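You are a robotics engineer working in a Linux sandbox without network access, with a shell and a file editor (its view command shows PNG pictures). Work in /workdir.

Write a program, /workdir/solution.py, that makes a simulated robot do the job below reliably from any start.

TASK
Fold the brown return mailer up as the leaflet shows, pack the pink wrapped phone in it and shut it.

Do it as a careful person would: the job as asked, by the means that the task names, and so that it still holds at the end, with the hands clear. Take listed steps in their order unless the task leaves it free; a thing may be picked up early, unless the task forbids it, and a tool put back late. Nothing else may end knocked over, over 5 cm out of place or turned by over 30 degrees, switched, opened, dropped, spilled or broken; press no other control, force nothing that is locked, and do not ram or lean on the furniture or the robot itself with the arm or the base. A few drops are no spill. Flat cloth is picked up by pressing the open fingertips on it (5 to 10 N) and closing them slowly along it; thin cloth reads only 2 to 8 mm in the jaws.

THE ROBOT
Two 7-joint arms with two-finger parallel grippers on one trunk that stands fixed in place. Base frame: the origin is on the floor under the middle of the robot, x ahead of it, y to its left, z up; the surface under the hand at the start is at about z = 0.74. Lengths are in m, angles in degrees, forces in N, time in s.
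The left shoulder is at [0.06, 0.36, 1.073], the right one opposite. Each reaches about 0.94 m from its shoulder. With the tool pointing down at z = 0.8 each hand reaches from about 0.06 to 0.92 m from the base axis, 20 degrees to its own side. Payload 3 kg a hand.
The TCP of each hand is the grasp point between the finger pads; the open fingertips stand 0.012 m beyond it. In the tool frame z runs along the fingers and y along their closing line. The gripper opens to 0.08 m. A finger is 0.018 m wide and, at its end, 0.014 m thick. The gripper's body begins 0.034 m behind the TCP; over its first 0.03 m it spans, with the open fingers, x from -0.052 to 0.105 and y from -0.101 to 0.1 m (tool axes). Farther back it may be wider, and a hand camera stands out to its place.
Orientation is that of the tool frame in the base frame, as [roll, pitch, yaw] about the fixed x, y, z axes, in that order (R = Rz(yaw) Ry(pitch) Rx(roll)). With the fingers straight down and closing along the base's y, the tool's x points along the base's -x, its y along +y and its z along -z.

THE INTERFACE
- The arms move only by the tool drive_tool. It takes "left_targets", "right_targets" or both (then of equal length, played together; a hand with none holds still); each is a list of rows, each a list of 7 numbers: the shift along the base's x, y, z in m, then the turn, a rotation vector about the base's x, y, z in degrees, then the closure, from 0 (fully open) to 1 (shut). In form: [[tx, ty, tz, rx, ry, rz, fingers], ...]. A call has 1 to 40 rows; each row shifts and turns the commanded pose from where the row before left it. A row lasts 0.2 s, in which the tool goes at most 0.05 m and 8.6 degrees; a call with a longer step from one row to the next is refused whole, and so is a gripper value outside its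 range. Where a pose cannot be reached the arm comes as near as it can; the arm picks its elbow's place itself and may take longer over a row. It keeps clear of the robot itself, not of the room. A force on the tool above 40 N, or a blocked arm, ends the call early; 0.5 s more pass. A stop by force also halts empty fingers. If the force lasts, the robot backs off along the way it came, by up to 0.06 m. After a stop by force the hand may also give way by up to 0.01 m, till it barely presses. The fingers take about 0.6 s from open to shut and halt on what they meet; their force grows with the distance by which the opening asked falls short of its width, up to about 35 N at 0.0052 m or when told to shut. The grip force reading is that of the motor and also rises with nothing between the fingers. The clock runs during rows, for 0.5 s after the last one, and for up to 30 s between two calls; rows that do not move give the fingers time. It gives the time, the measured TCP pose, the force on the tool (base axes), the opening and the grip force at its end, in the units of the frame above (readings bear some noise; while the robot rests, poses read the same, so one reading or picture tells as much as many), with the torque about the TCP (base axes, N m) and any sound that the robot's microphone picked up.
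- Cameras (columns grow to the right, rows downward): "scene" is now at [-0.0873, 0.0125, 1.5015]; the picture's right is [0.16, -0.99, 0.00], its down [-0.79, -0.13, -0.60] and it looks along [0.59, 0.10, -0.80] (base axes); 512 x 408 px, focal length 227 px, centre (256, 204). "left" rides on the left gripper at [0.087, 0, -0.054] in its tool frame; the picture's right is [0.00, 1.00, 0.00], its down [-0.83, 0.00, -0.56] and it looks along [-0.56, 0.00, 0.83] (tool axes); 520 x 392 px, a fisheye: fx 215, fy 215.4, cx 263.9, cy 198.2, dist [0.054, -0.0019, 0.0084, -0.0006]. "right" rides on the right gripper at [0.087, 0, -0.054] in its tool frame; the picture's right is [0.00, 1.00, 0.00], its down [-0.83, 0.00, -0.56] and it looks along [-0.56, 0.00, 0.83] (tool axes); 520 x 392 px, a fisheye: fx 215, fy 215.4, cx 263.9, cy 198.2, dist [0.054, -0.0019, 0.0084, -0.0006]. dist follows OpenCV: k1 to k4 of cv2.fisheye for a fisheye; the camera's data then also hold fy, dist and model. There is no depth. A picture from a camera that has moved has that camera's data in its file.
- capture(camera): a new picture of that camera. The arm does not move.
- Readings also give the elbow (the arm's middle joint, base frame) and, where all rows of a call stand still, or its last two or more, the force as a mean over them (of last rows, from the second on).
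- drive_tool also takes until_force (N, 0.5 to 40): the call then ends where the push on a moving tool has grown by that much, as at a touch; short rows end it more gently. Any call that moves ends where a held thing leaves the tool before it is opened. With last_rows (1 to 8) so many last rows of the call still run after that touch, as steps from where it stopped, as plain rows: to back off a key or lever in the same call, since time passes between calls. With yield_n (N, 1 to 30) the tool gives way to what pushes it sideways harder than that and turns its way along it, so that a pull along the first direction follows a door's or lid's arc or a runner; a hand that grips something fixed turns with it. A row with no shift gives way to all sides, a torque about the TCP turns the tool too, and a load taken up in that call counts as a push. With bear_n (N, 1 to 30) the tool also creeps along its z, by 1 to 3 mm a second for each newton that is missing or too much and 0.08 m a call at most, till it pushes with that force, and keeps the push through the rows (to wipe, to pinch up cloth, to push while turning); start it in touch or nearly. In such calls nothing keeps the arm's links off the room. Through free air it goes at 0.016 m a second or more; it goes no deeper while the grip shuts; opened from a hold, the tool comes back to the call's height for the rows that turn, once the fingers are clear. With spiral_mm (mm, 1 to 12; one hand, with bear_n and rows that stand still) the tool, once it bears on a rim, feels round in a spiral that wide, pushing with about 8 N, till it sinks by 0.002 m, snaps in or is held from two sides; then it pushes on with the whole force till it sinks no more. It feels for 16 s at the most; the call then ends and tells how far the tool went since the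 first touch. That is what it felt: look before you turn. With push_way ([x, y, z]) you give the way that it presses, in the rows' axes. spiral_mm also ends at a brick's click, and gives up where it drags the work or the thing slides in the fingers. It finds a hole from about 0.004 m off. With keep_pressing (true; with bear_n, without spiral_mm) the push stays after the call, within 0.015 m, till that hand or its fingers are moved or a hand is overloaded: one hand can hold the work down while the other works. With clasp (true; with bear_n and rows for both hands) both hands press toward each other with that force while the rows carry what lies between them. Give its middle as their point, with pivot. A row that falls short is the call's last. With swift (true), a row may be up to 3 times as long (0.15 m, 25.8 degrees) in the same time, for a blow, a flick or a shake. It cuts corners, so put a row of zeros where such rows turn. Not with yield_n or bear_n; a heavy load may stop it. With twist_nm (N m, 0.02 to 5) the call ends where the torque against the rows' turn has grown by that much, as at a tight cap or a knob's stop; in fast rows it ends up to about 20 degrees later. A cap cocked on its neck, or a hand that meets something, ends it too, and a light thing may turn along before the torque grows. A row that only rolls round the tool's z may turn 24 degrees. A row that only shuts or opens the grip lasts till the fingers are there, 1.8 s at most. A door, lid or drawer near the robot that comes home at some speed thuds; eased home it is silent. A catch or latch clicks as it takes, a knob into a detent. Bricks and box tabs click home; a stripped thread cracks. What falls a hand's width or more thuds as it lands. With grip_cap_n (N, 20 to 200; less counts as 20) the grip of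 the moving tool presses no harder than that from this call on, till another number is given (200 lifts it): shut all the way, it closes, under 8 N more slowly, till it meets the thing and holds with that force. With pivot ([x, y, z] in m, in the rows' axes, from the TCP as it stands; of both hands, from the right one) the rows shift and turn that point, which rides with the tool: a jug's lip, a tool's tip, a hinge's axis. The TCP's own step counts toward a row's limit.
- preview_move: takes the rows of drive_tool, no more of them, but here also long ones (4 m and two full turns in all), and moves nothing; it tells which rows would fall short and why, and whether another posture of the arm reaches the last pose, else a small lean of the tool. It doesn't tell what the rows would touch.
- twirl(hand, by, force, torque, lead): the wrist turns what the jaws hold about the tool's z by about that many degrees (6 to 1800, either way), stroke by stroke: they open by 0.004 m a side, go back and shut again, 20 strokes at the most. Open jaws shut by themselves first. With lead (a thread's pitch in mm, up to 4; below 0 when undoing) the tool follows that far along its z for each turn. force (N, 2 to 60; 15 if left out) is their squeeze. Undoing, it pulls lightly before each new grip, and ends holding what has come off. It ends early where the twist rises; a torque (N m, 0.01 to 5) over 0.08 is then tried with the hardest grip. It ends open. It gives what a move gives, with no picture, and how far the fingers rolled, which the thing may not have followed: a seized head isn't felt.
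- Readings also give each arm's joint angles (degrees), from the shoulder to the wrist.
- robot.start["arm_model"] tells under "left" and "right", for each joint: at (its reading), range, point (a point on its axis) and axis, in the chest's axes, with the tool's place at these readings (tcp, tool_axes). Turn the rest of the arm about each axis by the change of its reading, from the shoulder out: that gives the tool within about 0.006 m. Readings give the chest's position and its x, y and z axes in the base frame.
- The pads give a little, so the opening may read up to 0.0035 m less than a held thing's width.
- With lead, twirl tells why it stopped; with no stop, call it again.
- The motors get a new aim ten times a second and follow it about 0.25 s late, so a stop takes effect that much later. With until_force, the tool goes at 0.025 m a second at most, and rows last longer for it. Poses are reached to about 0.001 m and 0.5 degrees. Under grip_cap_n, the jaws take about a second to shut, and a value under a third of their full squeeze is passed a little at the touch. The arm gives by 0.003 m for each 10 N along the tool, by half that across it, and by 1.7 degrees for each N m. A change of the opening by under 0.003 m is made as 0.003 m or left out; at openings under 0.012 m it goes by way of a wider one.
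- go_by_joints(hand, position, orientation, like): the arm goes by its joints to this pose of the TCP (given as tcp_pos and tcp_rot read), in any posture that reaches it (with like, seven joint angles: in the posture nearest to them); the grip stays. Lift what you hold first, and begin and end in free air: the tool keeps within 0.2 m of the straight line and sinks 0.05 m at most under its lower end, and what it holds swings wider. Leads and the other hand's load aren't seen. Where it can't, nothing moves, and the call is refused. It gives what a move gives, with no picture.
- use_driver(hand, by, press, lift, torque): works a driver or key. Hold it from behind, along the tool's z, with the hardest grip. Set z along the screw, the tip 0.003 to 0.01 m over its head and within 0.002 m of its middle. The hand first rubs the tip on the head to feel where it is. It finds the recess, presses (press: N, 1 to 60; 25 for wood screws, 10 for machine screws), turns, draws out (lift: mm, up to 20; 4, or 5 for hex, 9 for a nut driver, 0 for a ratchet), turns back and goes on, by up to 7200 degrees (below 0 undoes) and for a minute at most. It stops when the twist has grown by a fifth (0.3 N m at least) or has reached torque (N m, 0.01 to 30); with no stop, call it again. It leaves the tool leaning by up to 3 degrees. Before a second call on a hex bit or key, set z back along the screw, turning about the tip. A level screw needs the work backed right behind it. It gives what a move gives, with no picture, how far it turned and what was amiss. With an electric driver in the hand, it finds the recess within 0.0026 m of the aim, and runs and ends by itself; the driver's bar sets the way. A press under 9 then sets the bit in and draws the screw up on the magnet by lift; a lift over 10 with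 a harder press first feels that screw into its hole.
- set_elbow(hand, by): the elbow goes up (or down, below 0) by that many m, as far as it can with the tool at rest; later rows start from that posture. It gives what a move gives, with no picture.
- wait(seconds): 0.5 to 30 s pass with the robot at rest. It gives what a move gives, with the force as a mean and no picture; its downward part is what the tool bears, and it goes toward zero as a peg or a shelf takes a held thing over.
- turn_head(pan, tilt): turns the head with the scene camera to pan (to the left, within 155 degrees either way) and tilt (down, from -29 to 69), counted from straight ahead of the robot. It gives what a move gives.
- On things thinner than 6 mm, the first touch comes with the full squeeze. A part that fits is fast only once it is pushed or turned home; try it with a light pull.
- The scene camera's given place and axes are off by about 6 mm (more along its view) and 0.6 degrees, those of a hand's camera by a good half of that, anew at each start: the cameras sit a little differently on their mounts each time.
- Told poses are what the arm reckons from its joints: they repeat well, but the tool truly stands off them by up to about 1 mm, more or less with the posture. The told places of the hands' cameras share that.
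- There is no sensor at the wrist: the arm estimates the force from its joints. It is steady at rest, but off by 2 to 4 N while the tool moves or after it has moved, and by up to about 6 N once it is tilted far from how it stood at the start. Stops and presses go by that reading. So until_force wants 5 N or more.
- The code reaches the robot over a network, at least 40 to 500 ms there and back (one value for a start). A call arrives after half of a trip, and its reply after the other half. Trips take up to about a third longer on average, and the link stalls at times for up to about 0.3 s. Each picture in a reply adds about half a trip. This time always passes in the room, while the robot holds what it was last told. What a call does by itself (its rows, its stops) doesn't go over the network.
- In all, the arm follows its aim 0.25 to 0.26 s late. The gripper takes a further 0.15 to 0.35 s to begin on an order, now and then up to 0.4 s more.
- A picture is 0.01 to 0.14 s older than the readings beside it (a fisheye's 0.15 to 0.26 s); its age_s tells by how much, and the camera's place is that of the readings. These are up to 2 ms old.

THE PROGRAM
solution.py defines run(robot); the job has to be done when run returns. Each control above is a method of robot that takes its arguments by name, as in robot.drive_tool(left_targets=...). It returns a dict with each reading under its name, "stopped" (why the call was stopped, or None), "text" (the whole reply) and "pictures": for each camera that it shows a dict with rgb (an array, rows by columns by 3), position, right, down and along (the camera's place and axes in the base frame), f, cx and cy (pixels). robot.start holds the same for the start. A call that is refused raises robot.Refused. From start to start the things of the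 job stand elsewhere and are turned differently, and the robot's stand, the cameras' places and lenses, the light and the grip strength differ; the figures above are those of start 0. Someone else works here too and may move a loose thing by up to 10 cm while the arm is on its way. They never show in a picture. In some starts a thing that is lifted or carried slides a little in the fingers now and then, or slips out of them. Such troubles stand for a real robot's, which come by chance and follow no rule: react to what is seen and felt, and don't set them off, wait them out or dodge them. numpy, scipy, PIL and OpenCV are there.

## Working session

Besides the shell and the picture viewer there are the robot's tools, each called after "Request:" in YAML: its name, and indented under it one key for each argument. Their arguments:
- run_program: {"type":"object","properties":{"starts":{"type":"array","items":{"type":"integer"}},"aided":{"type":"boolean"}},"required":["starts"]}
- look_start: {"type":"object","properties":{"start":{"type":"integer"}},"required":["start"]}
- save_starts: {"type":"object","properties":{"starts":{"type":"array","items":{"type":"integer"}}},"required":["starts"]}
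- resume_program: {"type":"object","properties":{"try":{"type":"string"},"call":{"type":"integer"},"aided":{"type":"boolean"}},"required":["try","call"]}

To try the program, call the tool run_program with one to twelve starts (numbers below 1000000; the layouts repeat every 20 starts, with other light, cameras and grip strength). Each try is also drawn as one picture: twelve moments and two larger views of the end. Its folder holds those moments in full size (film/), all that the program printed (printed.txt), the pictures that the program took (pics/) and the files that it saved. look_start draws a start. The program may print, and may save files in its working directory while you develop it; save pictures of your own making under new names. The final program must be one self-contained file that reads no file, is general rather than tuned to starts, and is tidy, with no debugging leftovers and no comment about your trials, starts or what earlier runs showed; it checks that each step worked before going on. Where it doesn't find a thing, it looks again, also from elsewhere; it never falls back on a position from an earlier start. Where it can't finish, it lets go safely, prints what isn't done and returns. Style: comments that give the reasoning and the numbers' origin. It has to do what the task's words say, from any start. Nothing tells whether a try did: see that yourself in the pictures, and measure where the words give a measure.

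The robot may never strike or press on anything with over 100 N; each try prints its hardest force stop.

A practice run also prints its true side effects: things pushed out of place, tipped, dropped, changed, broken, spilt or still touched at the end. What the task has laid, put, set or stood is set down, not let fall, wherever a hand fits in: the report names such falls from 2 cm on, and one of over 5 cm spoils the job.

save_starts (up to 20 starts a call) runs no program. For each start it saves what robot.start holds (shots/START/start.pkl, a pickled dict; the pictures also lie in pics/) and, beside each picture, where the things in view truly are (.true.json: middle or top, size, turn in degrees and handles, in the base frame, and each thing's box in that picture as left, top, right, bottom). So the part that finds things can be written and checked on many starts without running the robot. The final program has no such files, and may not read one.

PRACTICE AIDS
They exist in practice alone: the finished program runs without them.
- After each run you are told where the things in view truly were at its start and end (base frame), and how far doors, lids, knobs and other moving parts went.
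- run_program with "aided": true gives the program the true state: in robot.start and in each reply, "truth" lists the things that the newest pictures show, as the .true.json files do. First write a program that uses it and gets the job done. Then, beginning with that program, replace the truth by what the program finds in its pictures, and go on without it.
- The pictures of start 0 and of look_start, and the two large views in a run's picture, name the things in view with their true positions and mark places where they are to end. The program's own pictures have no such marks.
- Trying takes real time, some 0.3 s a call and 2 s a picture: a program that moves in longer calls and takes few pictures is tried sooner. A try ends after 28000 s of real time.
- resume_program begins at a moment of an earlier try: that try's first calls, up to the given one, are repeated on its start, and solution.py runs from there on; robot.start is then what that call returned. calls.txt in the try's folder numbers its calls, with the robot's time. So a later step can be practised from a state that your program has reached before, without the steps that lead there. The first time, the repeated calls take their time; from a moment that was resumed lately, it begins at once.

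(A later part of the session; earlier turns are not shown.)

```bash
cd /workdir && sed -n 232,532p src/70_job.py
```

```text
    def raise_front(self):
        if apart(self.box, self.goal()) > 35:
            return self.slide()
        if self.clear_phone():
            return
        arms, begun = self.arms, self.box["front"]
        near, hold, pin = (holding(22, y, Y, 24, 64) for y in (-12, 26, 82))
        edge, start = prising(0, -6), max(22, begun - 12)
        self.approach({LEFT: pin.moved(Z * 60), RIGHT: edge.moved(Z * 60)})
        self.expect({"front": 87, "base": 10, "back": 0, **{named("front ear", side): -10 for side in SIDES}})
        if begun < 18:
            arms.go(LEFT, pinning(pin))
            self.prise()
            start, ramp = 26, on_front(22).moved(2.5 * Y)  # the edge lands well up the fingers
            arms.go(RIGHT, descent(ramp.moved(-25 * Y)) + [ramp.slow(8)])
            arms.go(LEFT, [pin.moved(Z * 11).slow(5), pin.moved(Z * 42)] + pinning(near, 26))
        else:
            arms.go(RIGHT, descent(on_front(start).moved(-25 * Y), 60))
            arms.go(LEFT, pinning(near, 60))
            arms.go(RIGHT, [on_front(start).slow(8)])
        # While the wall is low it would lever the base up, so the base is held near it at first.
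        arms.go(RIGHT, [on_front(angle) for angle in (*steps(start, 84, 6), *steps(84, 34, 8))])
        arms.go(LEFT, [near.moved(Z * 11).slow(5), near.moved(Z * 22)] + pinning(hold, 13))
        arms.go(RIGHT, [on_front(angle) for angle in (*steps(34, 134, 6), *steps(134, WALL_PRESS, 1.5))])
        arms.wait(WALL_HOLD_TIME)
        arms.go(RIGHT, [on_front(angle) for angle in steps(WALL_PRESS, 70, 7)] + [on_front(70).moved(vec(0, -20, 40))])
        arms.go(LEFT, [hold.moved(Z * 11).slow(5), hold.moved(vec(0, 60, 60))])

    def raise_back(self):
        arms, begun = self.arms, self.box["back"] + self.box["base"]
        start = max(5.5, begun - (3 if begun < 30 else 10))
        behind = on_back(start).moved(25 * Y)
        self.approach({LEFT: behind.moved(Z * 60), RIGHT: BACK_HOLD.moved(Z * 90)}, right=-10)
        self.expect({"back": 87, "base": 0, "lid": 0, "tuck": 0, **{named("wing", side): 0 for side in SIDES},
                     **{named("back ear", side): -10 for side in SIDES}})
        arms.move({LEFT: descent(behind), RIGHT: pinning(BACK_HOLD)})
        arms.go(LEFT, [on_back(start).slow(8)] + [on_back(angle) for angle in steps(start, 125, 5)])
        # The fingers slide down to the wall itself, lest the lid's crease give way instead.
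        down = zip(range(128, 144, 3), (96, 84, 72, 60, 48, 38))
        arms.go(LEFT, [on_back(*at) for at in down] + [on_back(angle, 35) for angle in steps(143, WALL_PRESS, 1.5)])
        arms.wait(WALL_HOLD_TIME)
        up = zip(range(148, 81, -6), (36, 38, 42, 48, 56, 66, 78, 92, 108, 126, 146, 165))
        arms.go(LEFT, [on_back(*at) for at in up] + [on_back(80).moved(vec(0, 20, 30))])
        arms.go(RIGHT, [BACK_HOLD.moved(Z * 11).slow(5), BACK_HOLD.moved(vec(-20, 0, 60))])

    # The ears and the side walls

    def fold_ears(self, side):
        if apart(self.box, self.goal()) > 35:
            return self.turn()
        if self.clear_phone():
            return
        arms, worker, holder = self.arms, hand_at(side), hand_at(-side)
        walls = {-1: self.box["front"], 1: self.box["back"]}
        ears = dict(zip(walls, (self.box[ear] for ear in ears_of(side))))
        hold, aside = ear_hold(side), past_ear(side, -1, 60, 0).moved(vec(0, 35, 100))
        self.approach({worker: aside, holder: hold.moved(Z * 100)}, right=0 if worker == RIGHT else 35)
        self.expect({**dict.fromkeys(ears_of(side), 85), "front": 80, "back": 80})
        arms.go(holder, pinning(hold, 60))
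        # A finger sweeps an ear round and in, till it keeps about 60 degrees.
        round_and_in = ((33, 10), (28, 28), (17, 43), (0, 46), (-11, 46), (20, 46))
        flat = [wall for wall in walls if ears[wall] < 45]
        if flat:
            clear = at_ear(side, -1, 58, 0, 85).moved(vec(side * 20, -20, 90))
            arms.go(worker, [clear])
            for wall in flat:
                behind = min(-17, EAR_LENGTH * sin(ears[wall]) - 9)
                arms.go(worker, [at_ear(side, wall, 58, behind, walls[wall])], still=3)
                arms.go(worker, [at_ear(side, wall, 33, behind, walls[wall])]
                        + [at_ear(side, wall, *at, walls[wall]).slow(10) for at in round_and_in]
                        + [at_ear(side, wall, 58, 46, walls[wall])])
            arms.go(worker, [clear, aside])
        # One finger then presses it back almost onto its wall, so that it keeps a right angle.
        arms.go(worker, [past_ear(side, -1, 34, 20).moved(Z * 40)])
        for wall in walls:
            arms.go(worker, [past_ear(side, wall, 34, 20)]
                    + [past_ear(side, wall, *at).slow(10) for at in ((0, 24), (-18, 25), (-28, 16), (-31, 8))], still=2)
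            arms.go(worker, [past_ear(side, wall, *at).slow(12) for at in ((-22, 22), (0, 26), (34, 24))])
        arms.move({worker: [past_ear(side, 1, 64, 44).moved(Z * 100)],
                   holder: [hold.moved(Z * 11).slow(5), hold.moved(Z * 70), hold.moved(vec(-60 * side, -30, 130))]})

    def side_done(self, side):
        return side in self.latched and self.box[named("outer", side)] > 80

    def fold_side(self, side):
        if apart(self.box, self.goal()) > 35:
            return self.turn()
        if self.clear_phone():
            return
        arms, worker, holder = self.arms, hand_at(side), hand_at(-side)
        outward, begun = side * X, self.box[named("outer", side)]
        pinch, ramp = on_front_wall(-56 * side, 27, 27, 48), under_side(side, 16)
        self.approach({holder: pinch.moved(vec(-30 * side, -10, 110)), worker: ramp.moved(40 * outward + 100 * Z)},
                      right=30 if worker == RIGHT else 45)
        self.expect({**dict.fromkeys(strips_of(side), 90), "front": 88, "back": 88, "lid": 0})
        self.latched.discard(side)
        arms.go(holder, [pinch.moved(Z * 35), pinch.slow(12)])
        arms.grip(holder, 0)
        pinch = pinch.jaws(0)
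        if begun < 15:
            # Tipped back by its front wall, the box lifts the side flap off the table; a sloping
            # finger goes under the flap, and the box is set down again.
            arms.go(worker, descent(ramp.moved(25 * outward)))
            tipped = [pinch.turned(spin(X, -angle), vec(0, HALF_WIDTH + 1)) for angle in (0, 1, 2, 4, 8, 14, 20, 26)]
            arms.go(holder, tipped)
            arms.go(worker, [ramp.slow(8)])
            arms.go(holder, tipped[::-1] + [pinch.moved(-1.5 * Z).slow(0.8)])
            arms.go(worker, [under_side(side, angle) for angle in (19, *range(24, 66, 5), 58, 50, 42, 34)]
                    + [under_side(side, 34).moved(30 * outward + 10 * Z)])
        if not self.latched:
            self.straighten_back(side)
        self.roll_over(side)
        arms.grip(holder, 40)
        arms.go(holder, [arms.aimed(holder).backed(45).slow(15)])

    def straighten_back(self, side):
        """The ears have pushed the back wall out; a push on the lid brings it upright again."""
        arms, hand = self.arms, hand_at(side)
        arms.go(hand, [arms.aimed(hand).at_least(TRAVEL), behind_lid(side, 135, 205), behind_lid(side, 135, 162),
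                       behind_lid(side, 38, 162).slow(15)], still=1)
        arms.go(hand, [behind_lid(side, 75, 162), behind_lid(side, 75, 205), behind_lid(side, 0, 205).moved(side * 140 * X)])

    def roll_over(self, side):
        arms, hand, clicks = self.arms, hand_at(side), self.arms.clicks
        first = raising_side(side, 26)
        arms.go(hand, [first.moved(vec(30 * side, 0, 40)), first.moved(side * 15 * X)])
        arms.go(hand, [raising_side(side, angle) for angle in (26, *steps(26, 90, 6))]
                + [rolling_side(side, angle) for angle in range(10, 91, 10)])
        # Astride the wall, the inner finger takes the inner strip down and draws it to the wall.
        arms.go(hand, [astride_side(side, 59, 38, 44).slow(5), astride_side(side, 61, 26, 36).slow(5)])
        for x, height in ((66, 18), (70.5, 13.5), (75, 10.5), (79, 8.5)):
            arms.go(hand, [astride_side(side, x, height, 95.5 - x).slow(4)], still=1)
        # The tab takes its slot only within a millimetre, so the jaws narrow by halves of one.
        for width in np.arange(11.5, 8.4, -0.5):
            if arms.clicks > clicks:
                break
            arms.go(hand, [astride_side(side, 90.2 - 8, 12, 16)], still=1)
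            arms.go(hand, [astride_side(side, 90.2 - width / 2, height, width) for height in (12, 12, 12, 10, 8)], still=1)
        arms.grip(hand, 26)
        arms.go(hand, [arms.aimed(hand).moved(Z * 58).slow(10)])
        # A press of about 20 N on the ridge seats the tab.
        ridge = touching(vec(96 * side, -8, RIDGE + HALF_CARD), upright(-Y), 0)
        arms.go(hand, [ridge.moved(Z * 14)], still=3)
        arms.go(hand, [ridge.moved(Z * 2).slow(6), ridge.moved(-8.5 * Z).slow(1.5)], still=1)
        arms.go(hand, [ridge.moved(Z * 22), ridge.moved(vec(80 * side, 0, 80))])
        if arms.clicks > clicks:
            self.latched.add(side)
            self.loose -= set(strips_of(side)[1:])

    # The phone and the lid

    def phone_offset(self):
        return self.arms.axes.T @ (self.phone.middle - self.arms.origin)

    def packed(self):
        """From aside the walls hide part of the phone, so that it seems up to 30 mm off."""
        return (np.abs(self.phone_offset()[:2]) < (45, 28)).all()

    def take_front_wall(self, pose):
        self.approach({LEFT: pose.moved(Z * 70)})
        self.arms.go(LEFT, [pose.moved(Z * 35), pose.slow(12)])
        self.arms.grip(LEFT, 0)

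    def pack(self):
        if apart(self.box, self.goal()) > 35:
            return self.bring()
        if self.clear_phone():
            return
        arms = self.arms
        self.take_front_wall(STEADYING)
        camera = self.pick_phone().R[:, 0]
        black_end = arms.axes @ X * np.sign(camera @ spin(Z, self.phone.yaw) @ X)  # once it is packed
        # The hand is wider than the box: it comes in over the front wall and pushes the lid back.
        self.expect({"lid": -30})
        place = on_phone(PACKED, X, 0)
        x, y, _ = arms.aimed(RIGHT).p
        # Till it is down, the phone keeps 10 mm farther from the fingers on the front wall.
        way = [(230, y, 29)] * int(x < 220 and y > 0)
        way += [(230, -105, 29), (100, -105, 53), (12, -105, 53), (12, -40, 53), (10, 0, 53), (10, 0, 14)]
        self.lay_phone([place.moved(point) for point in way], place)
        self.centre_phone(place, black_end)
        arms.go(RIGHT, [place.jaws(None).moved(at).slow(15) for at in (vec(0, -60, 70), vec(120, -80, 120))])
        arms.grip(LEFT, 36)
        # The hand straightens as it rises, or its wrist would come too near its shoulder.
        arms.go(LEFT, [on_front_wall(x, lean, height, 36).slow(15) for x, lean, height in ((-60, 28, 58), (-110, 10, 90))])

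    def centre_phone(self, place, black_end):
        """It may have slid in the jaws. They never come nearer to the other hand than at place."""
        for _ in range(2):
            seen = find_phone(self.capture([RIGHT]), self.box["z"] + 2 * HALF_CARD, black_end)
            self.phone = seen or self.phone
            off = self.phone_offset()[0] + 3  # its shaded end face, toward the camera, does not show pink
            if not seen or not self.packed() or abs(off) < 5:
                return
            grasp, place = place.moved(X * max(off, 0)), place.moved(X * max(-off, 0))
            self.arms.go(RIGHT, [grasp.jaws(None).moved(Z * 45), grasp.jaws(None).slow(6)])
            self.arms.grip(RIGHT, 0)
            self.arms.go(RIGHT, [grasp.moved(Z * 8).slow(4)])
            self.set_phone_down(place)

    def bring(self):
        """Lead the open box by its front wall."""
        self.rest([RIGHT])
        self.take_front_wall(LEADING)
        offset, packed = self.phone_offset(), self.packed()
        self.lead(LEFT, 3)
        if packed:
            self.phone = Phone(self.arms.origin + self.arms.axes @ offset, self.box["yaw"])
        self.arms.grip(LEFT, 36)
        self.arms.go(LEFT, [LEADING.jaws(None).moved(Z * 45).slow(15)])

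    def wing_done(self, side):
        """The wing is seen nearly edge on, so its angle is only good to 25 degrees."""
        return side in self.pinched and self.box[named("wing", side)] > 65

    def fold_wing(self, side):
        """One hand holds the lid upright; the other folds the wing round and pinches it flat."""
        if apart(self.box, self.goal()) > 35:
            return self.bring()
        arms, worker, holder = self.arms, hand_at(side), hand_at(-side)
        lid = self.box["back"] + self.box["lid"] - 89
        with_tuck = side == SIDES[-1] and self.box["tuck"] < 45
        behind = folding_wing(side, -20, 24)
        self.approach({holder: on_lid_top(side, lid, 60, 60), worker: behind.moved(vec(110 * side, -30, 40))})
        self.expect({named("wing", side): 100, "lid": -10, **({"tuck": 60} if with_tuck else {})})
        arms.go(holder, [on_lid_top(side, lid, 60).slow(12)])
        arms.grip(holder, 0)
        arms.go(holder, [on_lid_top(side, angle, 0, -0.5) for angle in steps(lid, 0, 4)])
        # The finger's back pushes farther and farther out, so that the other finger clears the lid.
        round_to = [folding_wing(side, angle, np.interp(angle, (30, 50, 60, 90), (24, 27, 29, 40)))
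                    for angle in range(-10, 91, 10)]
        arms.go(worker, [behind.moved(side * 40 * X), behind] + round_to
                + [folding_wing(side, angle, 26) for angle in range(100, 141, 10)] + [folding_wing(side, 145, 28, 30)]
                + [at_wing(side, vec(side * x, -out), width) for x, out, width in ((52, 15, 24), (50, 12, 16))])
        arms.go(worker, [at_wing(side, vec(side * 50, -4.5), 6).jaws(0)], still=3)
        begun = arms.reply["t"]
        if 3 * HALF_CARD < arms.width(worker) < 5 * HALF_CARD:  # two layers of card
            self.pinched.add(side)
        arms.grip(holder, 40)
        arms.go(holder, [on_lid_top(side, 0, 50, 50)])
        if with_tuck:
            self.fold_tuck(side)
        arms.wait(np.clip(WING_HOLD_TIME - (arms.reply["t"] - begun), 0.5, 30))
        # The jaws open wider than the wing is long, or its edge would jam on the pad as that leaves.
        off = [at_wing(side, vec(side * x, -42), 72) for x in (50, 100, 150)]
        arms.go(worker, [off[0].slow(1.5), off[1].slow(12), off[2].moved(Z * 28)])

    def fold_tuck(self, side):
        """While the other hand's pinch on the wing holds the lid."""
        hand, behind = hand_at(-side), folding_tuck(side, -18, 33)
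        round_to = [folding_tuck(side, angle, np.interp(angle, (40, 60, 90), (32, 35, 45))) for angle in range(-10, 91, 10)]
        self.arms.go(hand, [behind.moved(Z * 25), behind] + round_to
                     + [folding_tuck(side, angle, 31) for angle in range(100, 126, 5)], still=2)
        free = folding_tuck(side, 90.5, 31)
        self.arms.go(hand, [folding_tuck(side, angle, 31) for angle in (115, 105, 95)]
                     + [free.moved(Z * 25), free.moved(Z * 70)])

    def shut(self):
        return self.box["back"] + self.box["lid"] > 179

    def close(self):
        # Left to itself the lid springs back to 45 degrees; past 68 its tuck flap is in and holds it.
        if self.box["lid"] > 68:
            return self.press_lid()
        if apart(self.box, self.goal()) > 35 and self.box["lid"] < 10:
            return self.bring()
        arms, pusher, hook = self.arms, RIGHT, LEFT
        lid, tuck = self.box["back"] + self.box["lid"] - 89, self.box["tuck"]
        over = drawing_lid(lid, tuck, 10)
        self.rest([hook])
        if arms.rolled_over(pusher):
            self.start_afresh(pusher)
        self.approach({pusher: over.moved(Z * 50)}, right=-20)
        self.expect({"lid": 91, "tuck": 90, **{named("wing", side): 100 for side in SIDES}})
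        arms.go(pusher, [over.slow(10)] + [drawing_lid(angle, tuck).slow(8) for angle in (lid, *steps(lid, 60, 5))])
        # The other hand takes the lid over; the pusher slides the box some 6 mm back against it.
        grip = hooking(hook, 30).moved(6 * Y)
        arms.go(hook, [grip.moved(vec(-160, 50, 160)), grip.moved(vec(-60, 50, 70)), grip.moved(vec(0, 30, 40)),
                       grip.moved(vec(0, 6, 6)), grip.slow(3)])
        self.crept(6 * Y)
        arms.move({pusher: [arms.aimed(pusher).moved(vec(0, -12, 8)), on_tuck(30, 45, 32)],
                   hook: [hooking(hook, 30).moved(-1.5 * Z).slow(2)]})
        arms.go(pusher, [on_tuck(30, angle) for angle in (55, 65, 75, 85, 95, 102, 108, 112)])
        # The tuck flap, held bent past a right angle, goes in behind the front wall.
        for opening, y, z in ((26, -39, 61), (22, -41, 58), (18, -44, 57), (15, -46.5, 57)):
            arms.move({hook: [hooking(hook, opening).moved(-2 * Z).slow(2)], pusher: [before_tuck(vec(0, y, z)).slow(2)]})
        arms.go(pusher, [before_tuck(vec(0, -60, 60)).slow(5), before_tuck(vec(0, -120, 100))])
        home = hooking(hook, 0, 12, 72)
        arms.go(hook, [hooking(hook, *at).moved(-2.5 * Z).slow(3) for at in ((10, 28, 62), (5, 20, 66), (0, 12, 72))]
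                + [home.moved(-4 * Z).slow(2)], still=2)
        arms.go(hook, [home.moved(vec(0, 3, 10)).slow(3), home.moved(vec(0, 3, 60))])

    def press_lid(self):
        """Straight down, which does not slide the box; 4 mm of overtravel make about 12 N."""
        home = touching(vec(0, -28, RIDGE), upright(X), 24)
        self.rest([LEFT])
        self.approach({RIGHT: home.moved(Z * 90)})
        self.expect({"lid": 91, "tuck": 90})
        self.arms.go(RIGHT, [home.moved(Z * 32), home.moved(-3 * Z).slow(1.5)], still=2)
        self.arms.go(RIGHT, [home.moved(Z * 30).slow(8)])
```

Request:
run_program:
  starts: [109,110,113,114,115,119,2007,31342,500118,777005]

```text
start 109: the program ran to its end; ended at 964 s after 588 calls; force stops 0; side effects: none; picture: runs/113_start109/film.png
truly, at the start (base frame, m): brown return mailer middle [0.415, 0.143, 0.741], turned 180.0 degrees; pink wrapped phone middle [0.456, -0.147, 0.751], turned -18.0 degrees; brown return mailer inside top [0.415, 0.139, 0.743], turned 180.0 degrees; brown return mailer left front ear middle [0.526, 0.215, 0.741], turned to -0.0 degrees (shut 90.0, open 0.0); brown return mailer front wall middle [0.415, 0.216, 0.741], turned to 0.0 degrees (shut 90.0, open 0.0); brown return mailer left outer wall middle [0.531, 0.143, 0.741], turned to -0.0 degrees (shut 90.0, open 0.0); brown return mailer left wall top middle [0.556, 0.142, 0.741], turned to 0.0 degrees (shut 90.0, open 0.0); brown return mailer left inner wall middle [0.581, 0.142, 0.741], turned to 0.0 degrees (shut 90.0, open 0.0); brown return mailer right front ear middle [0.303, 0.215, 0.741], turned to -0.0 degrees (shut 90.0, open 0.0); brown return mailer left back ear middle [0.526, 0.07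, 0.741], turned to 0.0 degrees (shut 90.0, open 0.0); brown return mailer back wall middle [0.414, 0.068, 0.741], turned to -0.0 degrees (shut 90.0, open 0.0); brown return mailer right outer wall middle [0.299, 0.143, 0.741], turned to -0.0 degrees (shut 90.0, open 0.0); red front shell middle [0.514, -0.318, 0.751], turned -90.0 degrees; brown return mailer right wall top middle [0.273, 0.143, 0.741], turned to -0.0 degrees (shut 90.0, open 0.0); brown return mailer left lid wing middle [0.512, -0.006, 0.741], turned to 0.0 degrees (shut 90.0, open 0.0); brown return mailer tuck flap middle [0.414, -0.073, 0.741], turned to -0.0 degrees (shut 90.0, open 0.0)
truly, at the end (base frame, m): brown return mailer right wall top middle [0.425, -0.002, 0.787], turned to 89.4 degrees (shut 90.0, open 0.0); brown return mailer left wall top middle [0.426, 0.178, 0.787], turned to 88.1 degrees (shut 90.0, open 0.0); brown return mailer right outer wall middle [0.425, -0.006, 0.764], turned to 89.4 degrees (shut 90.0, open 0.0); brown return mailer right lid wing middle [0.424, 0.009, 0.769], turned to 103.3 degrees (shut 90.0, open 0.0); brown return mailer right inner wall middle [0.425, 0.001, 0.765], turned to 89.7 degrees (shut 90.0, open 0.0); brown return mailer left outer wall middle [0.426, 0.181, 0.764], turned to 89.4 degrees (shut 90.0, open 0.0); brown return mailer left lid wing middle [0.425, 0.166, 0.769], turned to 103.3 degrees (shut 90.0, open 0.0); brown return mailer left inner wall middle [0.426, 0.174, 0.765], turned to 91.0 degrees (shut 90.0, open 0.0); brown return mailer lid middle [0.426, 0.088, 0.784], turned to 91.2 degrees (shut 90.0, open 0.0); brown return mailer back wall middle [0.476, 0.087, 0.764], turned to 91.4 degrees (shut 90.0, open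 0.0); brown return mailer front wall middle [0.373, 0.088, 0.764], turned to 89.1 degrees (shut 90.0, open 0.0); white keypad middle [0.374, -0.318, 0.756], turned -90.0 degrees; red front shell middle [0.514, -0.318, 0.751], turned -90.0 degrees; small display middle [0.374, -0.403, 0.755], turned -90.0 degrees; green keypad board middle [0.514, -0.403, 0.754], turned -90.0 degrees; large parts board middle [0.457, -0.403, 0.746], turned -90.0 degrees
truly, parts that move: brown return mailer left front ear turns from 90 (shut) to 0 (open) degrees: -0 at the start, -27 to 164.3 on the way, 89.4 at the end; brown return mailer front wall turns from 90 (shut) to 0 (open) degrees: 0 at the start, 0 to 145.6 on the way, 89.1 at the end; brown return mailer left outer wall turns from 90 (shut) to 0 (open) degrees: -0 at the start, -0.6 to 90.5 on the way, 89.4 at the end; brown return mailer left wall top turns from 90 (shut) to 0 (open) degrees: 0 at the start, -0.2 to 99.3 on the way, 88.1 at the end; brown return mailer left inner wall turns from 90 (shut) to 0 (open) degrees: 0 at the start, 0 to 107.2 on the way, 91 at the end; brown return mailer right front ear turns from 90 (shut) to 0 (open) degrees: -0 at the start, -27 to 170.2 on the way, 89.4 at the end; brown return mailer left back ear turns from 90 (shut) to 0 (open) degrees: 0 at the start, -23.3 to 166.1 on the way, 89.4 at the end; brown return mailer back wall turns from 90 (shut) to 0 (open) degrees: -0 at the start, -0 to 146 on the way, 91.4 at the end
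The mailer is folded, with the phone in it, and shut.

start 110: the program ran to its end; ended at 869 s after 472 calls; force stops 0; side effects: none; picture: runs/113_start110/film.png
truly, at the start (base frame, m): brown return mailer middle [0.405, 0.091, 0.741], turned 21.0 degrees; pink wrapped phone middle [0.396, -0.156, 0.751], turned -97.0 degrees; brown return mailer inside top [0.404, 0.095, 0.743], turned 21.0 degrees; brown return mailer right back ear middle [0.483, 0.2, 0.741], turned to 0.0 degrees (shut 90.0, open 0.0); brown return mailer right inner wall middle [0.561, 0.152, 0.741], turned to 0.0 degrees (shut 90.0, open 0.0); brown return mailer right lid wing middle [0.442, 0.265, 0.741], turned to 0.0 degrees (shut 90.0, open 0.0); brown return mailer right wall top middle [0.537, 0.143, 0.741], turned to 0.0 degrees (shut 90.0, open 0.0); brown return mailer right outer wall middle [0.513, 0.134, 0.741], turned to -0.0 degrees (shut 90.0, open 0.0); leaflet middle [0.733, 0.088, 0.873], turned -88.0 degrees; magnifying glass middle [0.76, 0.41, 0.749], turned -173.0 degrees; brown return mailer right front ear middle [0.536, 0.064, 0.741], turned to -0.0 degrees (shut 90.0, open 0.0); brown return mailer lid middle [0.352, 0.227, 0.741], turned to -0.0 degrees (shut 90.0, open 0.0); brown return mailer back wall middle [0.378, 0.16, 0.741], turned to -0.0 degrees (shut 90.0, open 0.0); red front shell middle [0.464, -0.368, 0.751], turned -90.0 degrees; brown return mailer tuck flap middle [0.327, 0.292, 0.741], turned to -0.0 degrees (shut 90.0, open 0.0); brown return mailer front wall middle [0.432, 0.022, 0.741], turned to 0.0 degrees (shut 90.0, open 0.0)
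truly, at the end (base frame, m): brown return mailer right wall top middle [0.389, 0.001, 0.786], turned to 91.4 degrees (shut 90.0, open 0.0); brown return mailer left wall top middle [0.39, 0.182, 0.786], turned to 92.7 degrees (shut 90.0, open 0.0); brown return mailer right outer wall middle [0.389, -0.002, 0.764], turned to 89.4 degrees (shut 90.0, open 0.0); brown return mailer left outer wall middle [0.39, 0.185, 0.764], turned to 89.4 degrees (shut 90.0, open 0.0); brown return mailer right lid wing middle [0.389, 0.013, 0.769], turned to 103.3 degrees (shut 90.0, open 0.0); brown return mailer left lid wing middle [0.39, 0.17, 0.769], turned to 103.3 degrees (shut 90.0, open 0.0); brown return mailer right inner wall middle [0.389, 0.005, 0.765], turned to 87.7 degrees (shut 90.0, open 0.0); brown return mailer left inner wall middle [0.39, 0.178, 0.764], turned to 86.3 degrees (shut 90.0, open 0.0); brown return mailer lid middle [0.39, 0.091, 0.784], turned to 91.2 degrees (shut 90.0, open 0.0); brown return mailer back wall middle [0.441, 0.091, 0.764], turned to 91.4 degrees (shut 90.0, open 0.0); brown return mailer front wall middle [0.338, 0.092, 0.764], turned to 89.1 degrees (shut 90.0, open 0.0); white keypad middle [0.324, -0.368, 0.756], turned -90.0 degrees; red front shell middle [0.464, -0.368, 0.751], turned -90.0 degrees; leaflet middle [0.733, 0.088, 0.873], turned -88.0 degrees; magnifying glass middle [0.76, 0.41, 0.749], turned -173.0 degrees; green keypad board middle [0.464, -0.453, 0.754], turned -90.0 degrees
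truly, parts that move: brown return mailer right back ear turns from 90 (shut) to 0 (open) degrees: 0 at the start, -28.3 to 162.3 on the way, 89.4 at the end; brown return mailer right inner wall turns from 90 (shut) to 0 (open) degrees: 0 at the start, 0 to 98.1 on the way, 87.7 at the end; brown return mailer right lid wing turns from 90 (shut) to 0 (open) degrees: 0 at the start, 0 to 172 on the way, 103.3 at the end; brown return mailer right wall top turns from 90 (shut) to 0 (open) degrees: 0 at the start, 0 to 99 on the way, 91.4 at the end; brown return mailer right outer wall turns from 90 (shut) to 0 (open) degrees: -0 at the start, -0 to 90.6 on the way, 89.4 at the end; brown return mailer right front ear turns from 90 (shut) to 0 (open) degrees: -0 at the start, -27.9 to 168.8 on the way, 89.4 at the end; brown return mailer lid turns from 90 (shut) to 0 (open) degrees: -0 at the start, -61.5 to 91.2 on the way, 91.2 at the end; brown return mailer back wall turns from 90 (shut) to 0 (open) degrees: -0 at the start, -0 to 148.2 on the way, 91.4 at the end
The mailer is folded, with the phone in it, and shut.

start 113: the program ran to its end; ended at 870 s after 499 calls; force stops 0; side effects: none; picture: runs/113_start113/film.png
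truly, at the start (base frame, m): brown return mailer middle [0.504, 0.242, 0.741], turned -57.0 degrees; pink wrapped phone middle [0.4, -0.144, 0.751], turned 35.0 degrees; brown return mailer inside top [0.507, 0.244, 0.743], turned -57.0 degrees; brown return mailer left lid wing middle [0.575, 0.405, 0.741], turned to 0.0 degrees (shut 90.0, open 0.0); brown return mailer left back ear middle [0.504, 0.375, 0.741], turned to 0.0 degrees (shut 90.0, open 0.0); brown return mailer lid middle [0.627, 0.322, 0.741], turned to -0.0 degrees (shut 90.0, open 0.0); brown return mailer left outer wall middle [0.441, 0.339, 0.741], turned to -0.0 degrees (shut 90.0, open 0.0); brown return mailer left wall top middle [0.427, 0.361, 0.741], turned to 0.0 degrees (shut 90.0, open 0.0); brown return mailer left inner wall middle [0.413, 0.382, 0.741], turned to 0.0 degrees (shut 90.0, open 0.0); brown return mailer back wall middle [0.566, 0.282, 0.741], turned to -0.0 degrees (shut 90.0, open 0.0); brown return mailer tuck flap middle [0.685, 0.359, 0.741], turned to -0.0 degrees (shut 90.0, open 0.0); red front shell middle [0.564, -0.318, 0.751], turned -90.0 degrees; brown return mailer left front ear middle [0.382, 0.296, 0.741], turned to -0.0 degrees (shut 90.0, open 0.0); brown return mailer right lid wing middle [0.681, 0.24, 0.741], turned to 0.0 degrees (shut 90.0, open 0.0); brown return mailer right inner wall middle [0.595, 0.102, 0.741], turned to 0.0 degrees (shut 90.0, open 0.0); brown return mailer front wall middle [0.442, 0.202, 0.741], turned to 0.0 degrees (shut 90.0, open 0.0)
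truly, at the end (base frame, m): brown return mailer right wall top middle [0.425, 0.0, 0.787], turned to 88.1 degrees (shut 90.0, open 0.0); brown return mailer left wall top middle [0.426, 0.181, 0.787], turned to 89.4 degrees (shut 90.0, open 0.0); brown return mailer right outer wall middle [0.425, -0.003, 0.764], turned to 89.4 degrees (shut 90.0, open 0.0); brown return mailer right lid wing middle [0.424, 0.012, 0.769], turned to 103.3 degrees (shut 90.0, open 0.0); brown return mailer left outer wall middle [0.426, 0.184, 0.764], turned to 89.4 degrees (shut 90.0, open 0.0); brown return mailer right inner wall middle [0.425, 0.004, 0.765], turned to 91.0 degrees (shut 90.0, open 0.0); brown return mailer left lid wing middle [0.425, 0.169, 0.769], turned to 103.3 degrees (shut 90.0, open 0.0); brown return mailer left inner wall middle [0.426, 0.177, 0.765], turned to 89.7 degrees (shut 90.0, open 0.0); brown return mailer lid middle [0.426, 0.09, 0.784], turned to 91.1 degrees (shut 90.0, open 0.0); brown return mailer back wall middle [0.476, 0.09, 0.764], turned to 91.5 degrees (shut 90.0, open 0.0); brown return mailer front wall middle [0.373, 0.091, 0.764], turned to 89.0 degrees (shut 90.0, open 0.0); white keypad middle [0.424, -0.318, 0.756], turned -90.0 degrees; red front shell middle [0.564, -0.318, 0.751], turned -90.0 degrees; small display middle [0.424, -0.403, 0.755], turned -90.0 degrees; large parts board middle [0.506, -0.404, 0.746], turned -90.0 degrees; green keypad board middle [0.564, -0.403, 0.754], turned -90.0 degrees
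truly, parts that move: brown return mailer left lid wing turns from 90 (shut) to 0 (open) degrees: 0 at the start, -0.3 to 172 on the way, 103.3 at the end; brown return mailer left back ear turns from 90 (shut) to 0 (open) degrees: 0 at the start, -26.8 to 164.1 on the way, 89.4 at the end; brown return mailer lid turns from 90 (shut) to 0 (open) degrees: -0 at the start, -62.2 to 91.1 on the way, 91.1 at the end; brown return mailer left outer wall turns from 90 (shut) to 0 (open) degrees: -0 at the start, -0.7 to 90.6 on the way, 89.4 at the end; brown return mailer left wall top turns from 90 (shut) to 0 (open) degrees: 0 at the start, -0.2 to 99.3 on the way, 89.4 at the end; brown return mailer left inner wall turns from 90 (shut) to 0 (open) degrees: 0 at the start, 0 to 110.6 on the way, 89.7 at the end; brown return mailer back wall turns from 90 (shut) to 0 (open) degrees: -0 at the start, -0 to 147.2 on the way, 91.5 at the end; brown return mailer tuck flap turns from 90 (shut) to 0 (open) degrees: -0 at the start, -0.6 to 119.5 on the way, 88.3 at the end
The mailer is folded, with the phone in it, and shut.

start 114: the program ran to its end; ended at 966 s after 528 calls; force stops 0; side effects: none; picture: runs/113_start114/film.png
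truly, at the start (base frame, m): brown return mailer middle [0.422, 0.246, 0.741], turned -151.0 degrees; pink wrapped phone middle [0.46, -0.082, 0.751], turned -178.0 degrees; brown return mailer inside top [0.424, 0.242, 0.743], turned -151.0 degrees; brown return mailer front wall middle [0.386, 0.31, 0.741], turned to 0.0 degrees (shut 90.0, open 0.0); brown return mailer left front ear middle [0.485, 0.364, 0.741], turned to -0.0 degrees (shut 90.0, open 0.0); brown return mailer left outer wall middle [0.524, 0.302, 0.741], turned to -0.0 degrees (shut 90.0, open 0.0); brown return mailer right front ear middle [0.289, 0.255, 0.741], turned to -0.0 degrees (shut 90.0, open 0.0); leaflet middle [0.706, 0.124, 0.873], turned -89.0 degrees; brown return mailer left wall top middle [0.546, 0.315, 0.741], turned to 0.0 degrees (shut 90.0, open 0.0); brown return mailer back wall middle [0.459, 0.181, 0.741], turned to -0.0 degrees (shut 90.0, open 0.0); brown return mailer right outer wall middle [0.321, 0.189, 0.741], turned to -0.0 degrees (shut 90.0, open 0.0); brown return mailer left inner wall middle [0.568, 0.327, 0.741], turned to 0.0 degrees (shut 90.0, open 0.0); brown return mailer left back ear middle [0.555, 0.237, 0.741], turned to 0.0 degrees (shut 90.0, open 0.0); brown return mailer right wall top middle [0.299, 0.177, 0.741], turned to 0.0 degrees (shut 90.0, open 0.0); brown return mailer right back ear middle [0.36, 0.128, 0.741], turned to 0.0 degrees (shut 90.0, open 0.0); brown return mailer tuck flap middle [0.527, 0.058, 0.741], turned to -0.0 degrees (shut 90.0, open 0.0)
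truly, at the end (base frame, m): brown return mailer inside top [0.361, 0.072, 0.743], turned -90.0 degrees; brown return mailer left wall top middle [0.357, 0.162, 0.786], turned to 91.5 degrees (shut 90.0, open 0.0); brown return mailer right wall top middle [0.358, -0.019, 0.787], turned to 88.6 degrees (shut 90.0, open 0.0); brown return mailer left outer wall middle [0.357, 0.165, 0.764], turned to 89.4 degrees (shut 90.0, open 0.0); brown return mailer left lid wing middle [0.356, 0.15, 0.769], turned to 103.3 degrees (shut 90.0, open 0.0); brown return mailer right outer wall middle [0.358, -0.022, 0.764], turned to 89.4 degrees (shut 90.0, open 0.0); brown return mailer left inner wall middle [0.357, 0.158, 0.765], turned to 87.6 degrees (shut 90.0, open 0.0); brown return mailer right lid wing middle [0.357, -0.007, 0.769], turned to 103.3 degrees (shut 90.0, open 0.0); brown return mailer right inner wall middle [0.358, -0.015, 0.765], turned to 90.5 degrees (shut 90.0, open 0.0); brown return mailer lid middle [0.358, 0.072, 0.784], turned to 90.9 degrees (shut 90.0, open 0.0); brown return mailer back wall middle [0.408, 0.072, 0.764], turned to 91.6 degrees (shut 90.0, open 0.0); brown return mailer front wall middle [0.305, 0.071, 0.764], turned to 88.9 degrees (shut 90.0, open 0.0); white keypad middle [0.324, -0.318, 0.756], turned -90.0 degrees; red front shell middle [0.464, -0.318, 0.751], turned -90.0 degrees; leaflet middle [0.706, 0.124, 0.873], turned -89.0 degrees; green keypad board middle [0.464, -0.403, 0.754], turned -90.0 degrees
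truly, parts that move: brown return mailer front wall turns from 90 (shut) to 0 (open) degrees: 0 at the start, 0 to 147.1 on the way, 88.9 at the end; brown return mailer left front ear turns from 90 (shut) to 0 (open) degrees: -0 at the start, -30.3 to 168.8 on the way, 89.4 at the end; brown return mailer left outer wall turns from 90 (shut) to 0 (open) degrees: -0 at the start, -0.6 to 90.6 on the way, 89.4 at the end; brown return mailer right front ear turns from 90 (shut) to 0 (open) degrees: -0 at the start, -30.3 to 169.6 on the way, 89.4 at the end; brown return mailer left wall top turns from 90 (shut) to 0 (open) degrees: 0 at the start, -0.2 to 99.3 on the way, 91.5 at the end; brown return mailer back wall turns from 90 (shut) to 0 (open) degrees: -0 at the start, -0 to 147.5 on the way, 91.6 at the end; brown return mailer right outer wall turns from 90 (shut) to 0 (open) degrees: -0 at the start, -0 to 90.5 on the way, 89.4 at the end; brown return mailer left inner wall turns from 90 (shut) to 0 (open) degrees: 0 at the start, 0 to 106.4 on the way, 87.6 at the end
The mailer is folded, with the phone in it, and shut.

start 115: the program ran to its end; ended at 1014 s after 479 calls; force stops 0; side effects: none; picture: runs/113_start115/film.png
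truly, at the start (base frame, m): brown return mailer middle [0.594, 0.06, 0.741], turned 30.0 degrees; pink wrapped phone middle [0.818, -0.062, 0.751], turned 150.0 degrees; brown return mailer inside top [0.592, 0.064, 0.743], turned 30.0 degrees; brown return mailer right lid wing middle [0.605, 0.237, 0.741], turned to 0.0 degrees (shut 90.0, open 0.0); brown return mailer left front ear middle [0.533, -0.059, 0.741], turned to -0.0 degrees (shut 90.0, open 0.0); brown return mailer right back ear middle [0.655, 0.179, 0.741], turned to 0.0 degrees (shut 90.0, open 0.0); brown return mailer left inner wall middle [0.449, -0.023, 0.741], turned to -0.0 degrees (shut 90.0, open 0.0); brown return mailer lid middle [0.521, 0.187, 0.741], turned to -0.0 degrees (shut 90.0, open 0.0); brown return mailer right outer wall middle [0.694, 0.118, 0.741], turned to -0.0 degrees (shut 90.0, open 0.0); brown return mailer right wall top middle [0.717, 0.131, 0.741], turned to 0.0 degrees (shut 90.0, open 0.0); brown return mailer back wall middle [0.557, 0.125, 0.741], turned to -0.0 degrees (shut 90.0, open 0.0); brown return mailer right inner wall middle [0.739, 0.144, 0.741], turned to 0.0 degrees (shut 90.0, open 0.0); leaflet middle [0.902, 0.258, 0.873], turned -61.0 degrees; brown return mailer left wall top middle [0.471, -0.011, 0.741], turned to -0.0 degrees (shut 90.0, open 0.0); brown return mailer tuck flap middle [0.487, 0.247, 0.741], turned to -0.0 degrees (shut 90.0, open 0.0); brown return mailer left outer wall middle [0.493, 0.002, 0.741], turned to -0.0 degrees (shut 90.0, open 0.0)
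truly, at the end (base frame, m): brown return mailer inside top [0.428, 0.091, 0.743], turned -91.0 degrees; brown return mailer right wall top middle [0.422, 0.001, 0.787], turned to 88.0 degrees (shut 90.0, open 0.0); brown return mailer left wall top middle [0.425, 0.181, 0.786], turned to 90.8 degrees (shut 90.0, open 0.0); brown return mailer right outer wall middle [0.422, -0.003, 0.764], turned to 89.4 degrees (shut 90.0, open 0.0); brown return mailer left outer wall middle [0.425, 0.184, 0.764], turned to 89.4 degrees (shut 90.0, open 0.0); brown return mailer left lid wing middle [0.424, 0.169, 0.769], turned to 103.3 degrees (shut 90.0, open 0.0); brown return mailer right inner wall middle [0.422, 0.005, 0.765], turned to 91.1 degrees (shut 90.0, open 0.0); brown return mailer left inner wall middle [0.425, 0.177, 0.765], turned to 88.3 degrees (shut 90.0, open 0.0); brown return mailer lid middle [0.424, 0.091, 0.784], turned to 91.1 degrees (shut 90.0, open 0.0); brown return mailer back wall middle [0.475, 0.09, 0.764], turned to 91.5 degrees (shut 90.0, open 0.0); brown return mailer front wall middle [0.372, 0.092, 0.764], turned to 89.0 degrees (shut 90.0, open 0.0); magnifying glass middle [0.672, 0.544, 0.749], turned -128.0 degrees
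truly, parts that move: brown return mailer right lid wing turns from 90 (shut) to 0 (open) degrees: 0 at the start, -0.1 to 172 on the way, 103.3 at the end; brown return mailer left front ear turns from 90 (shut) to 0 (open) degrees: -0 at the start, -21.3 to 167.7 on the way, 89.4 at the end; brown return mailer right back ear turns from 90 (shut) to 0 (open) degrees: 0 at the start, -27.8 to 161.8 on the way, 89.4 at the end; brown return mailer left inner wall turns from 90 (shut) to 0 (open) degrees: -0 at the start, -0 to 98 on the way, 88.3 at the end; brown return mailer lid turns from 90 (shut) to 0 (open) degrees: -0 at the start, -62.5 to 91.1 on the way, 91.1 at the end; brown return mailer right outer wall turns from 90 (shut) to 0 (open) degrees: -0 at the start, -0 to 90.6 on the way, 89.4 at the end; brown return mailer right wall top turns from 90 (shut) to 0 (open) degrees: 0 at the start, 0 to 99.1 on the way, 88 at the end; brown return mailer back wall turns from 90 (shut) to 0 (open) degrees: -0 at the start, -0.2 to 147.9 on the way, 91.5 at the end
The mailer is folded, with the phone in it, and shut.

start 119: the program ran to its end; ended at 815 s after 496 calls; force stops 0; side effects: none; picture: runs/113_start119/film.png
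truly, at the start (base frame, m): brown return mailer middle [0.358, 0.084, 0.741], turned -77.0 degrees; pink wrapped phone middle [0.436, -0.154, 0.751], turned 120.0 degrees; brown return mailer inside top [0.362, 0.085, 0.743], turned -77.0 degrees; leaflet middle [0.736, 0.17, 0.873], turned -98.0 degrees; red front shell middle [0.464, -0.318, 0.751], turned -90.0 degrees; green keypad board middle [0.464, -0.403, 0.754], turned -90.0 degrees; brown return mailer tuck flap middle [0.568, 0.133, 0.741], turned to -0.0 degrees (shut 90.0, open 0.0); brown return mailer left lid wing middle [0.48, 0.213, 0.741], turned to 0.0 degrees (shut 90.0, open 0.0); white keypad middle [0.324, -0.318, 0.756], turned -90.0 degrees; brown return mailer right inner wall middle [0.396, -0.078, 0.741], turned to 0.0 degrees (shut 90.0, open 0.0); large parts board middle [0.406, -0.404, 0.746], turned -90.0 degrees; brown return mailer lid middle [0.501, 0.118, 0.741], turned to -0.0 degrees (shut 90.0, open 0.0); brown return mailer right wall top middle [0.391, -0.054, 0.741], turned to 0.0 degrees (shut 90.0, open 0.0); brown return mailer right back ear middle [0.455, -0.008, 0.741], turned to 0.0 degrees (shut 90.0, open 0.0); brown return mailer left back ear middle [0.403, 0.21, 0.741], turned to 0.0 degrees (shut 90.0, open 0.0); small display middle [0.324, -0.403, 0.755], turned -90.0 degrees
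truly, at the end (base frame, m): brown return mailer inside top [0.37, 0.08, 0.743], turned -90.0 degrees; brown return mailer right wall top middle [0.365, -0.01, 0.787], turned to 90.3 degrees (shut 90.0, open 0.0); brown return mailer left wall top middle [0.366, 0.17, 0.786], turned to 93.7 degrees (shut 90.0, open 0.0); brown return mailer right outer wall middle [0.365, -0.013, 0.764], turned to 89.4 degrees (shut 90.0, open 0.0); brown return mailer right lid wing middle [0.365, 0.002, 0.769], turned to 103.3 degrees (shut 90.0, open 0.0); brown return mailer left outer wall middle [0.366, 0.174, 0.764], turned to 89.4 degrees (shut 90.0, open 0.0); brown return mailer right inner wall middle [0.365, -0.006, 0.765], turned to 88.7 degrees (shut 90.0, open 0.0); brown return mailer left lid wing middle [0.366, 0.159, 0.769], turned to 103.3 degrees (shut 90.0, open 0.0); brown return mailer left inner wall middle [0.366, 0.167, 0.764], turned to 85.4 degrees (shut 90.0, open 0.0); brown return mailer lid middle [0.366, 0.08, 0.784], turned to 91.1 degrees (shut 90.0, open 0.0); brown return mailer back wall middle [0.417, 0.08, 0.764], turned to 91.6 degrees (shut 90.0, open 0.0); brown return mailer front wall middle [0.314, 0.081, 0.764], turned to 89.0 degrees (shut 90.0, open 0.0); white keypad middle [0.324, -0.318, 0.756], turned -90.0 degrees; red front shell middle [0.464, -0.318, 0.751], turned -90.0 degrees; leaflet middle [0.736, 0.17, 0.873], turned -98.0 degrees; green keypad board middle [0.464, -0.403, 0.754], turned -90.0 degrees
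truly, parts that move: brown return mailer tuck flap turns from 90 (shut) to 0 (open) degrees: -0 at the start, -0.7 to 120.1 on the way, 88.4 at the end; brown return mailer left lid wing turns from 90 (shut) to 0 (open) degrees: 0 at the start, -0.5 to 172 on the way, 103.3 at the end; brown return mailer right inner wall turns from 90 (shut) to 0 (open) degrees: 0 at the start, 0 to 99.3 on the way, 88.7 at the end; brown return mailer lid turns from 90 (shut) to 0 (open) degrees: -0 at the start, -64.4 to 91.1 on the way, 91.1 at the end; brown return mailer right wall top turns from 90 (shut) to 0 (open) degrees: 0 at the start, 0 to 98.7 on the way, 90.3 at the end; brown return mailer right back ear turns from 90 (shut) to 0 (open) degrees: 0 at the start, -25.9 to 163.1 on the way, 89.4 at the end; brown return mailer left back ear turns from 90 (shut) to 0 (open) degrees: 0 at the start, -25.9 to 163.1 on the way, 89.4 at the end; brown return mailer left wall top turns from 90 (shut) to 0 (open) degrees: 0 at the start, -0.3 to 99.4 on the way, 93.7 at the end
The mailer is folded, with the phone in it, and shut.

start 2007: the program ran to its end; ended at 1103 s after 521 calls; force stops 1, the hardest at 40 N; side effects: none; picture: runs/113_start2007/film.png
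truly, at the start (base frame, m): brown return mailer middle [0.462, 0.134, 0.741], turned -22.0 degrees; pink wrapped phone middle [0.508, -0.071, 0.751], turned 84.0 degrees; brown return mailer inside top [0.463, 0.137, 0.743], turned -22.0 degrees; brown return mailer tuck flap middle [0.541, 0.333, 0.741], turned to -0.0 degrees (shut 90.0, open 0.0); brown return mailer lid middle [0.516, 0.27, 0.741], turned to -0.0 degrees (shut 90.0, open 0.0); brown return mailer left lid wing middle [0.426, 0.307, 0.741], turned to 0.0 degrees (shut 90.0, open 0.0); brown return mailer right lid wing middle [0.607, 0.235, 0.741], turned to 0.0 degrees (shut 90.0, open 0.0); brown return mailer back wall middle [0.489, 0.203, 0.741], turned to -0.0 degrees (shut 90.0, open 0.0); leaflet middle [0.765, 0.195, 0.873], turned -97.0 degrees; brown return mailer left back ear middle [0.385, 0.243, 0.741], turned to 0.0 degrees (shut 90.0, open 0.0); brown return mailer right back ear middle [0.592, 0.16, 0.741], turned to 0.0 degrees (shut 90.0, open 0.0); tape dispenser middle [0.86, -0.18, 0.776], turned -98.0 degrees; red front shell middle [0.514, -0.268, 0.751], turned -90.0 degrees; brown return mailer right front ear middle [0.539, 0.025, 0.741], turned to -0.0 degrees (shut 90.0, open 0.0); brown return mailer right inner wall middle [0.617, 0.072, 0.741], turned to 0.0 degrees (shut 90.0, open 0.0); brown return mailer right wall top middle [0.593, 0.081, 0.741], turned to 0.0 degrees (shut 90.0, open 0.0)
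truly, at the end (base frame, m): brown return mailer right wall top middle [0.407, 0.007, 0.787], turned to 88.8 degrees (shut 90.0, open 0.0); brown return mailer left wall top middle [0.406, 0.188, 0.786], turned to 92.7 degrees (shut 90.0, open 0.0); brown return mailer right outer wall middle [0.407, 0.004, 0.764], turned to 89.4 degrees (shut 90.0, open 0.0); brown return mailer right lid wing middle [0.406, 0.019, 0.769], turned to 103.3 degrees (shut 90.0, open 0.0); brown return mailer left outer wall middle [0.406, 0.191, 0.764], turned to 89.4 degrees (shut 90.0, open 0.0); brown return mailer right inner wall middle [0.407, 0.011, 0.765], turned to 90.3 degrees (shut 90.0, open 0.0); brown return mailer left lid wing middle [0.405, 0.176, 0.769], turned to 103.3 degrees (shut 90.0, open 0.0); brown return mailer left inner wall middle [0.406, 0.184, 0.764], turned to 86.4 degrees (shut 90.0, open 0.0); brown return mailer lid middle [0.407, 0.097, 0.784], turned to 91.1 degrees (shut 90.0, open 0.0); brown return mailer back wall middle [0.457, 0.098, 0.764], turned to 91.5 degrees (shut 90.0, open 0.0); brown return mailer front wall middle [0.354, 0.097, 0.764], turned to 89.0 degrees (shut 90.0, open 0.0); white keypad middle [0.374, -0.268, 0.756], turned -90.0 degrees; red front shell middle [0.514, -0.268, 0.751], turned -90.0 degrees; small display middle [0.374, -0.353, 0.755], turned -90.0 degrees; large parts board middle [0.456, -0.354, 0.746], turned -90.0 degrees; green keypad board middle [0.514, -0.353, 0.754], turned -90.0 degrees
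truly, parts that move: brown return mailer tuck flap turns from 90 (shut) to 0 (open) degrees: -0 at the start, -0 to 118.8 on the way, 88.3 at the end; brown return mailer lid turns from 90 (shut) to 0 (open) degrees: -0 at the start, -61.3 to 91.1 on the way, 91.1 at the end; brown return mailer left lid wing turns from 90 (shut) to 0 (open) degrees: 0 at the start, -0.4 to 172 on the way, 103.3 at the end; brown return mailer right lid wing turns from 90 (shut) to 0 (open) degrees: 0 at the start, -0.2 to 172 on the way, 103.3 at the end; brown return mailer back wall turns from 90 (shut) to 0 (open) degrees: -0 at the start, -0 to 146.6 on the way, 91.5 at the end; brown return mailer left back ear turns from 90 (shut) to 0 (open) degrees: 0 at the start, -25 to 163.4 on the way, 89.4 at the end; brown return mailer right back ear turns from 90 (shut) to 0 (open) degrees: 0 at the start, -25 to 162.8 on the way, 89.4 at the end; brown return mailer right front ear turns from 90 (shut) to 0 (open) degrees: -0 at the start, -30.8 to 167.7 on the way, 89.4 at the end
Trying again to raise the front wall: stopped in row 19 (left hand): the force on the tool passed its limit at 40 N (the readings are from after the stop); the commanded pose is now the measured one
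The mailer is folded, with the phone in it, and shut.

start 31342: the program ran to its end; ended at 1004 s after 553 calls; force stops 0; side effects: none; picture: runs/113_start31342/film.png
truly, at the start (base frame, m): brown return mailer middle [0.411, 0.102, 0.741], turned -28.0 degrees; pink wrapped phone middle [0.456, -0.1, 0.751], turned 1.0 degrees; brown return mailer inside top [0.413, 0.105, 0.743], turned -28.0 degrees; brown return mailer tuck flap middle [0.512, 0.291, 0.741], turned to -0.0 degrees (shut 90.0, open 0.0); brown return mailer lid middle [0.48, 0.231, 0.741], turned to -0.0 degrees (shut 90.0, open 0.0); leaflet middle [0.726, 0.158, 0.873], turned -99.0 degrees; brown return mailer right lid wing middle [0.567, 0.186, 0.741], turned to 0.0 degrees (shut 90.0, open 0.0); brown return mailer left lid wing middle [0.394, 0.278, 0.741], turned to 0.0 degrees (shut 90.0, open 0.0); brown return mailer back wall middle [0.446, 0.167, 0.741], turned to -0.0 degrees (shut 90.0, open 0.0); brown return mailer right back ear middle [0.544, 0.113, 0.741], turned to 0.0 degrees (shut 90.0, open 0.0); tape dispenser middle [0.81, -0.23, 0.776], turned -98.0 degrees; brown return mailer left back ear middle [0.347, 0.218, 0.741], turned to 0.0 degrees (shut 90.0, open 0.0); magnifying glass middle [0.76, 0.46, 0.749], turned -173.0 degrees; red front shell middle [0.464, -0.318, 0.751], turned -90.0 degrees; brown return mailer right outer wall middle [0.513, 0.047, 0.741], turned to -0.0 degrees (shut 90.0, open 0.0); brown return mailer right wall top middle [0.536, 0.035, 0.741], turned to 0.0 degrees (shut 90.0, open 0.0)
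truly, at the end (base frame, m): brown return mailer inside top [0.359, 0.071, 0.743], turned -91.0 degrees; brown return mailer left wall top middle [0.357, 0.161, 0.787], turned to 90.6 degrees (shut 90.0, open 0.0); brown return mailer right wall top middle [0.353, -0.019, 0.787], turned to 87.3 degrees (shut 90.0, open 0.0); brown return mailer left outer wall middle [0.357, 0.165, 0.764], turned to 89.4 degrees (shut 90.0, open 0.0); brown return mailer right outer wall middle [0.353, -0.022, 0.764], turned to 89.4 degrees (shut 90.0, open 0.0); brown return mailer left lid wing middle [0.356, 0.15, 0.769], turned to 103.3 degrees (shut 90.0, open 0.0); brown return mailer left inner wall middle [0.357, 0.158, 0.765], turned to 88.5 degrees (shut 90.0, open 0.0); brown return mailer right lid wing middle [0.353, -0.007, 0.769], turned to 103.3 degrees (shut 90.0, open 0.0); brown return mailer right inner wall middle [0.353, -0.015, 0.765], turned to 91.8 degrees (shut 90.0, open 0.0); brown return mailer lid middle [0.356, 0.071, 0.784], turned to 91.1 degrees (shut 90.0, open 0.0); brown return mailer back wall middle [0.406, 0.07, 0.764], turned to 91.5 degrees (shut 90.0, open 0.0); brown return mailer front wall middle [0.303, 0.072, 0.764], turned to 89.0 degrees (shut 90.0, open 0.0); white keypad middle [0.324, -0.318, 0.756], turned -90.0 degrees; red front shell middle [0.464, -0.318, 0.751], turned -90.0 degrees; leaflet middle [0.726, 0.158, 0.873], turned -99.0 degrees; green keypad board middle [0.464, -0.403, 0.754], turned -90.0 degrees
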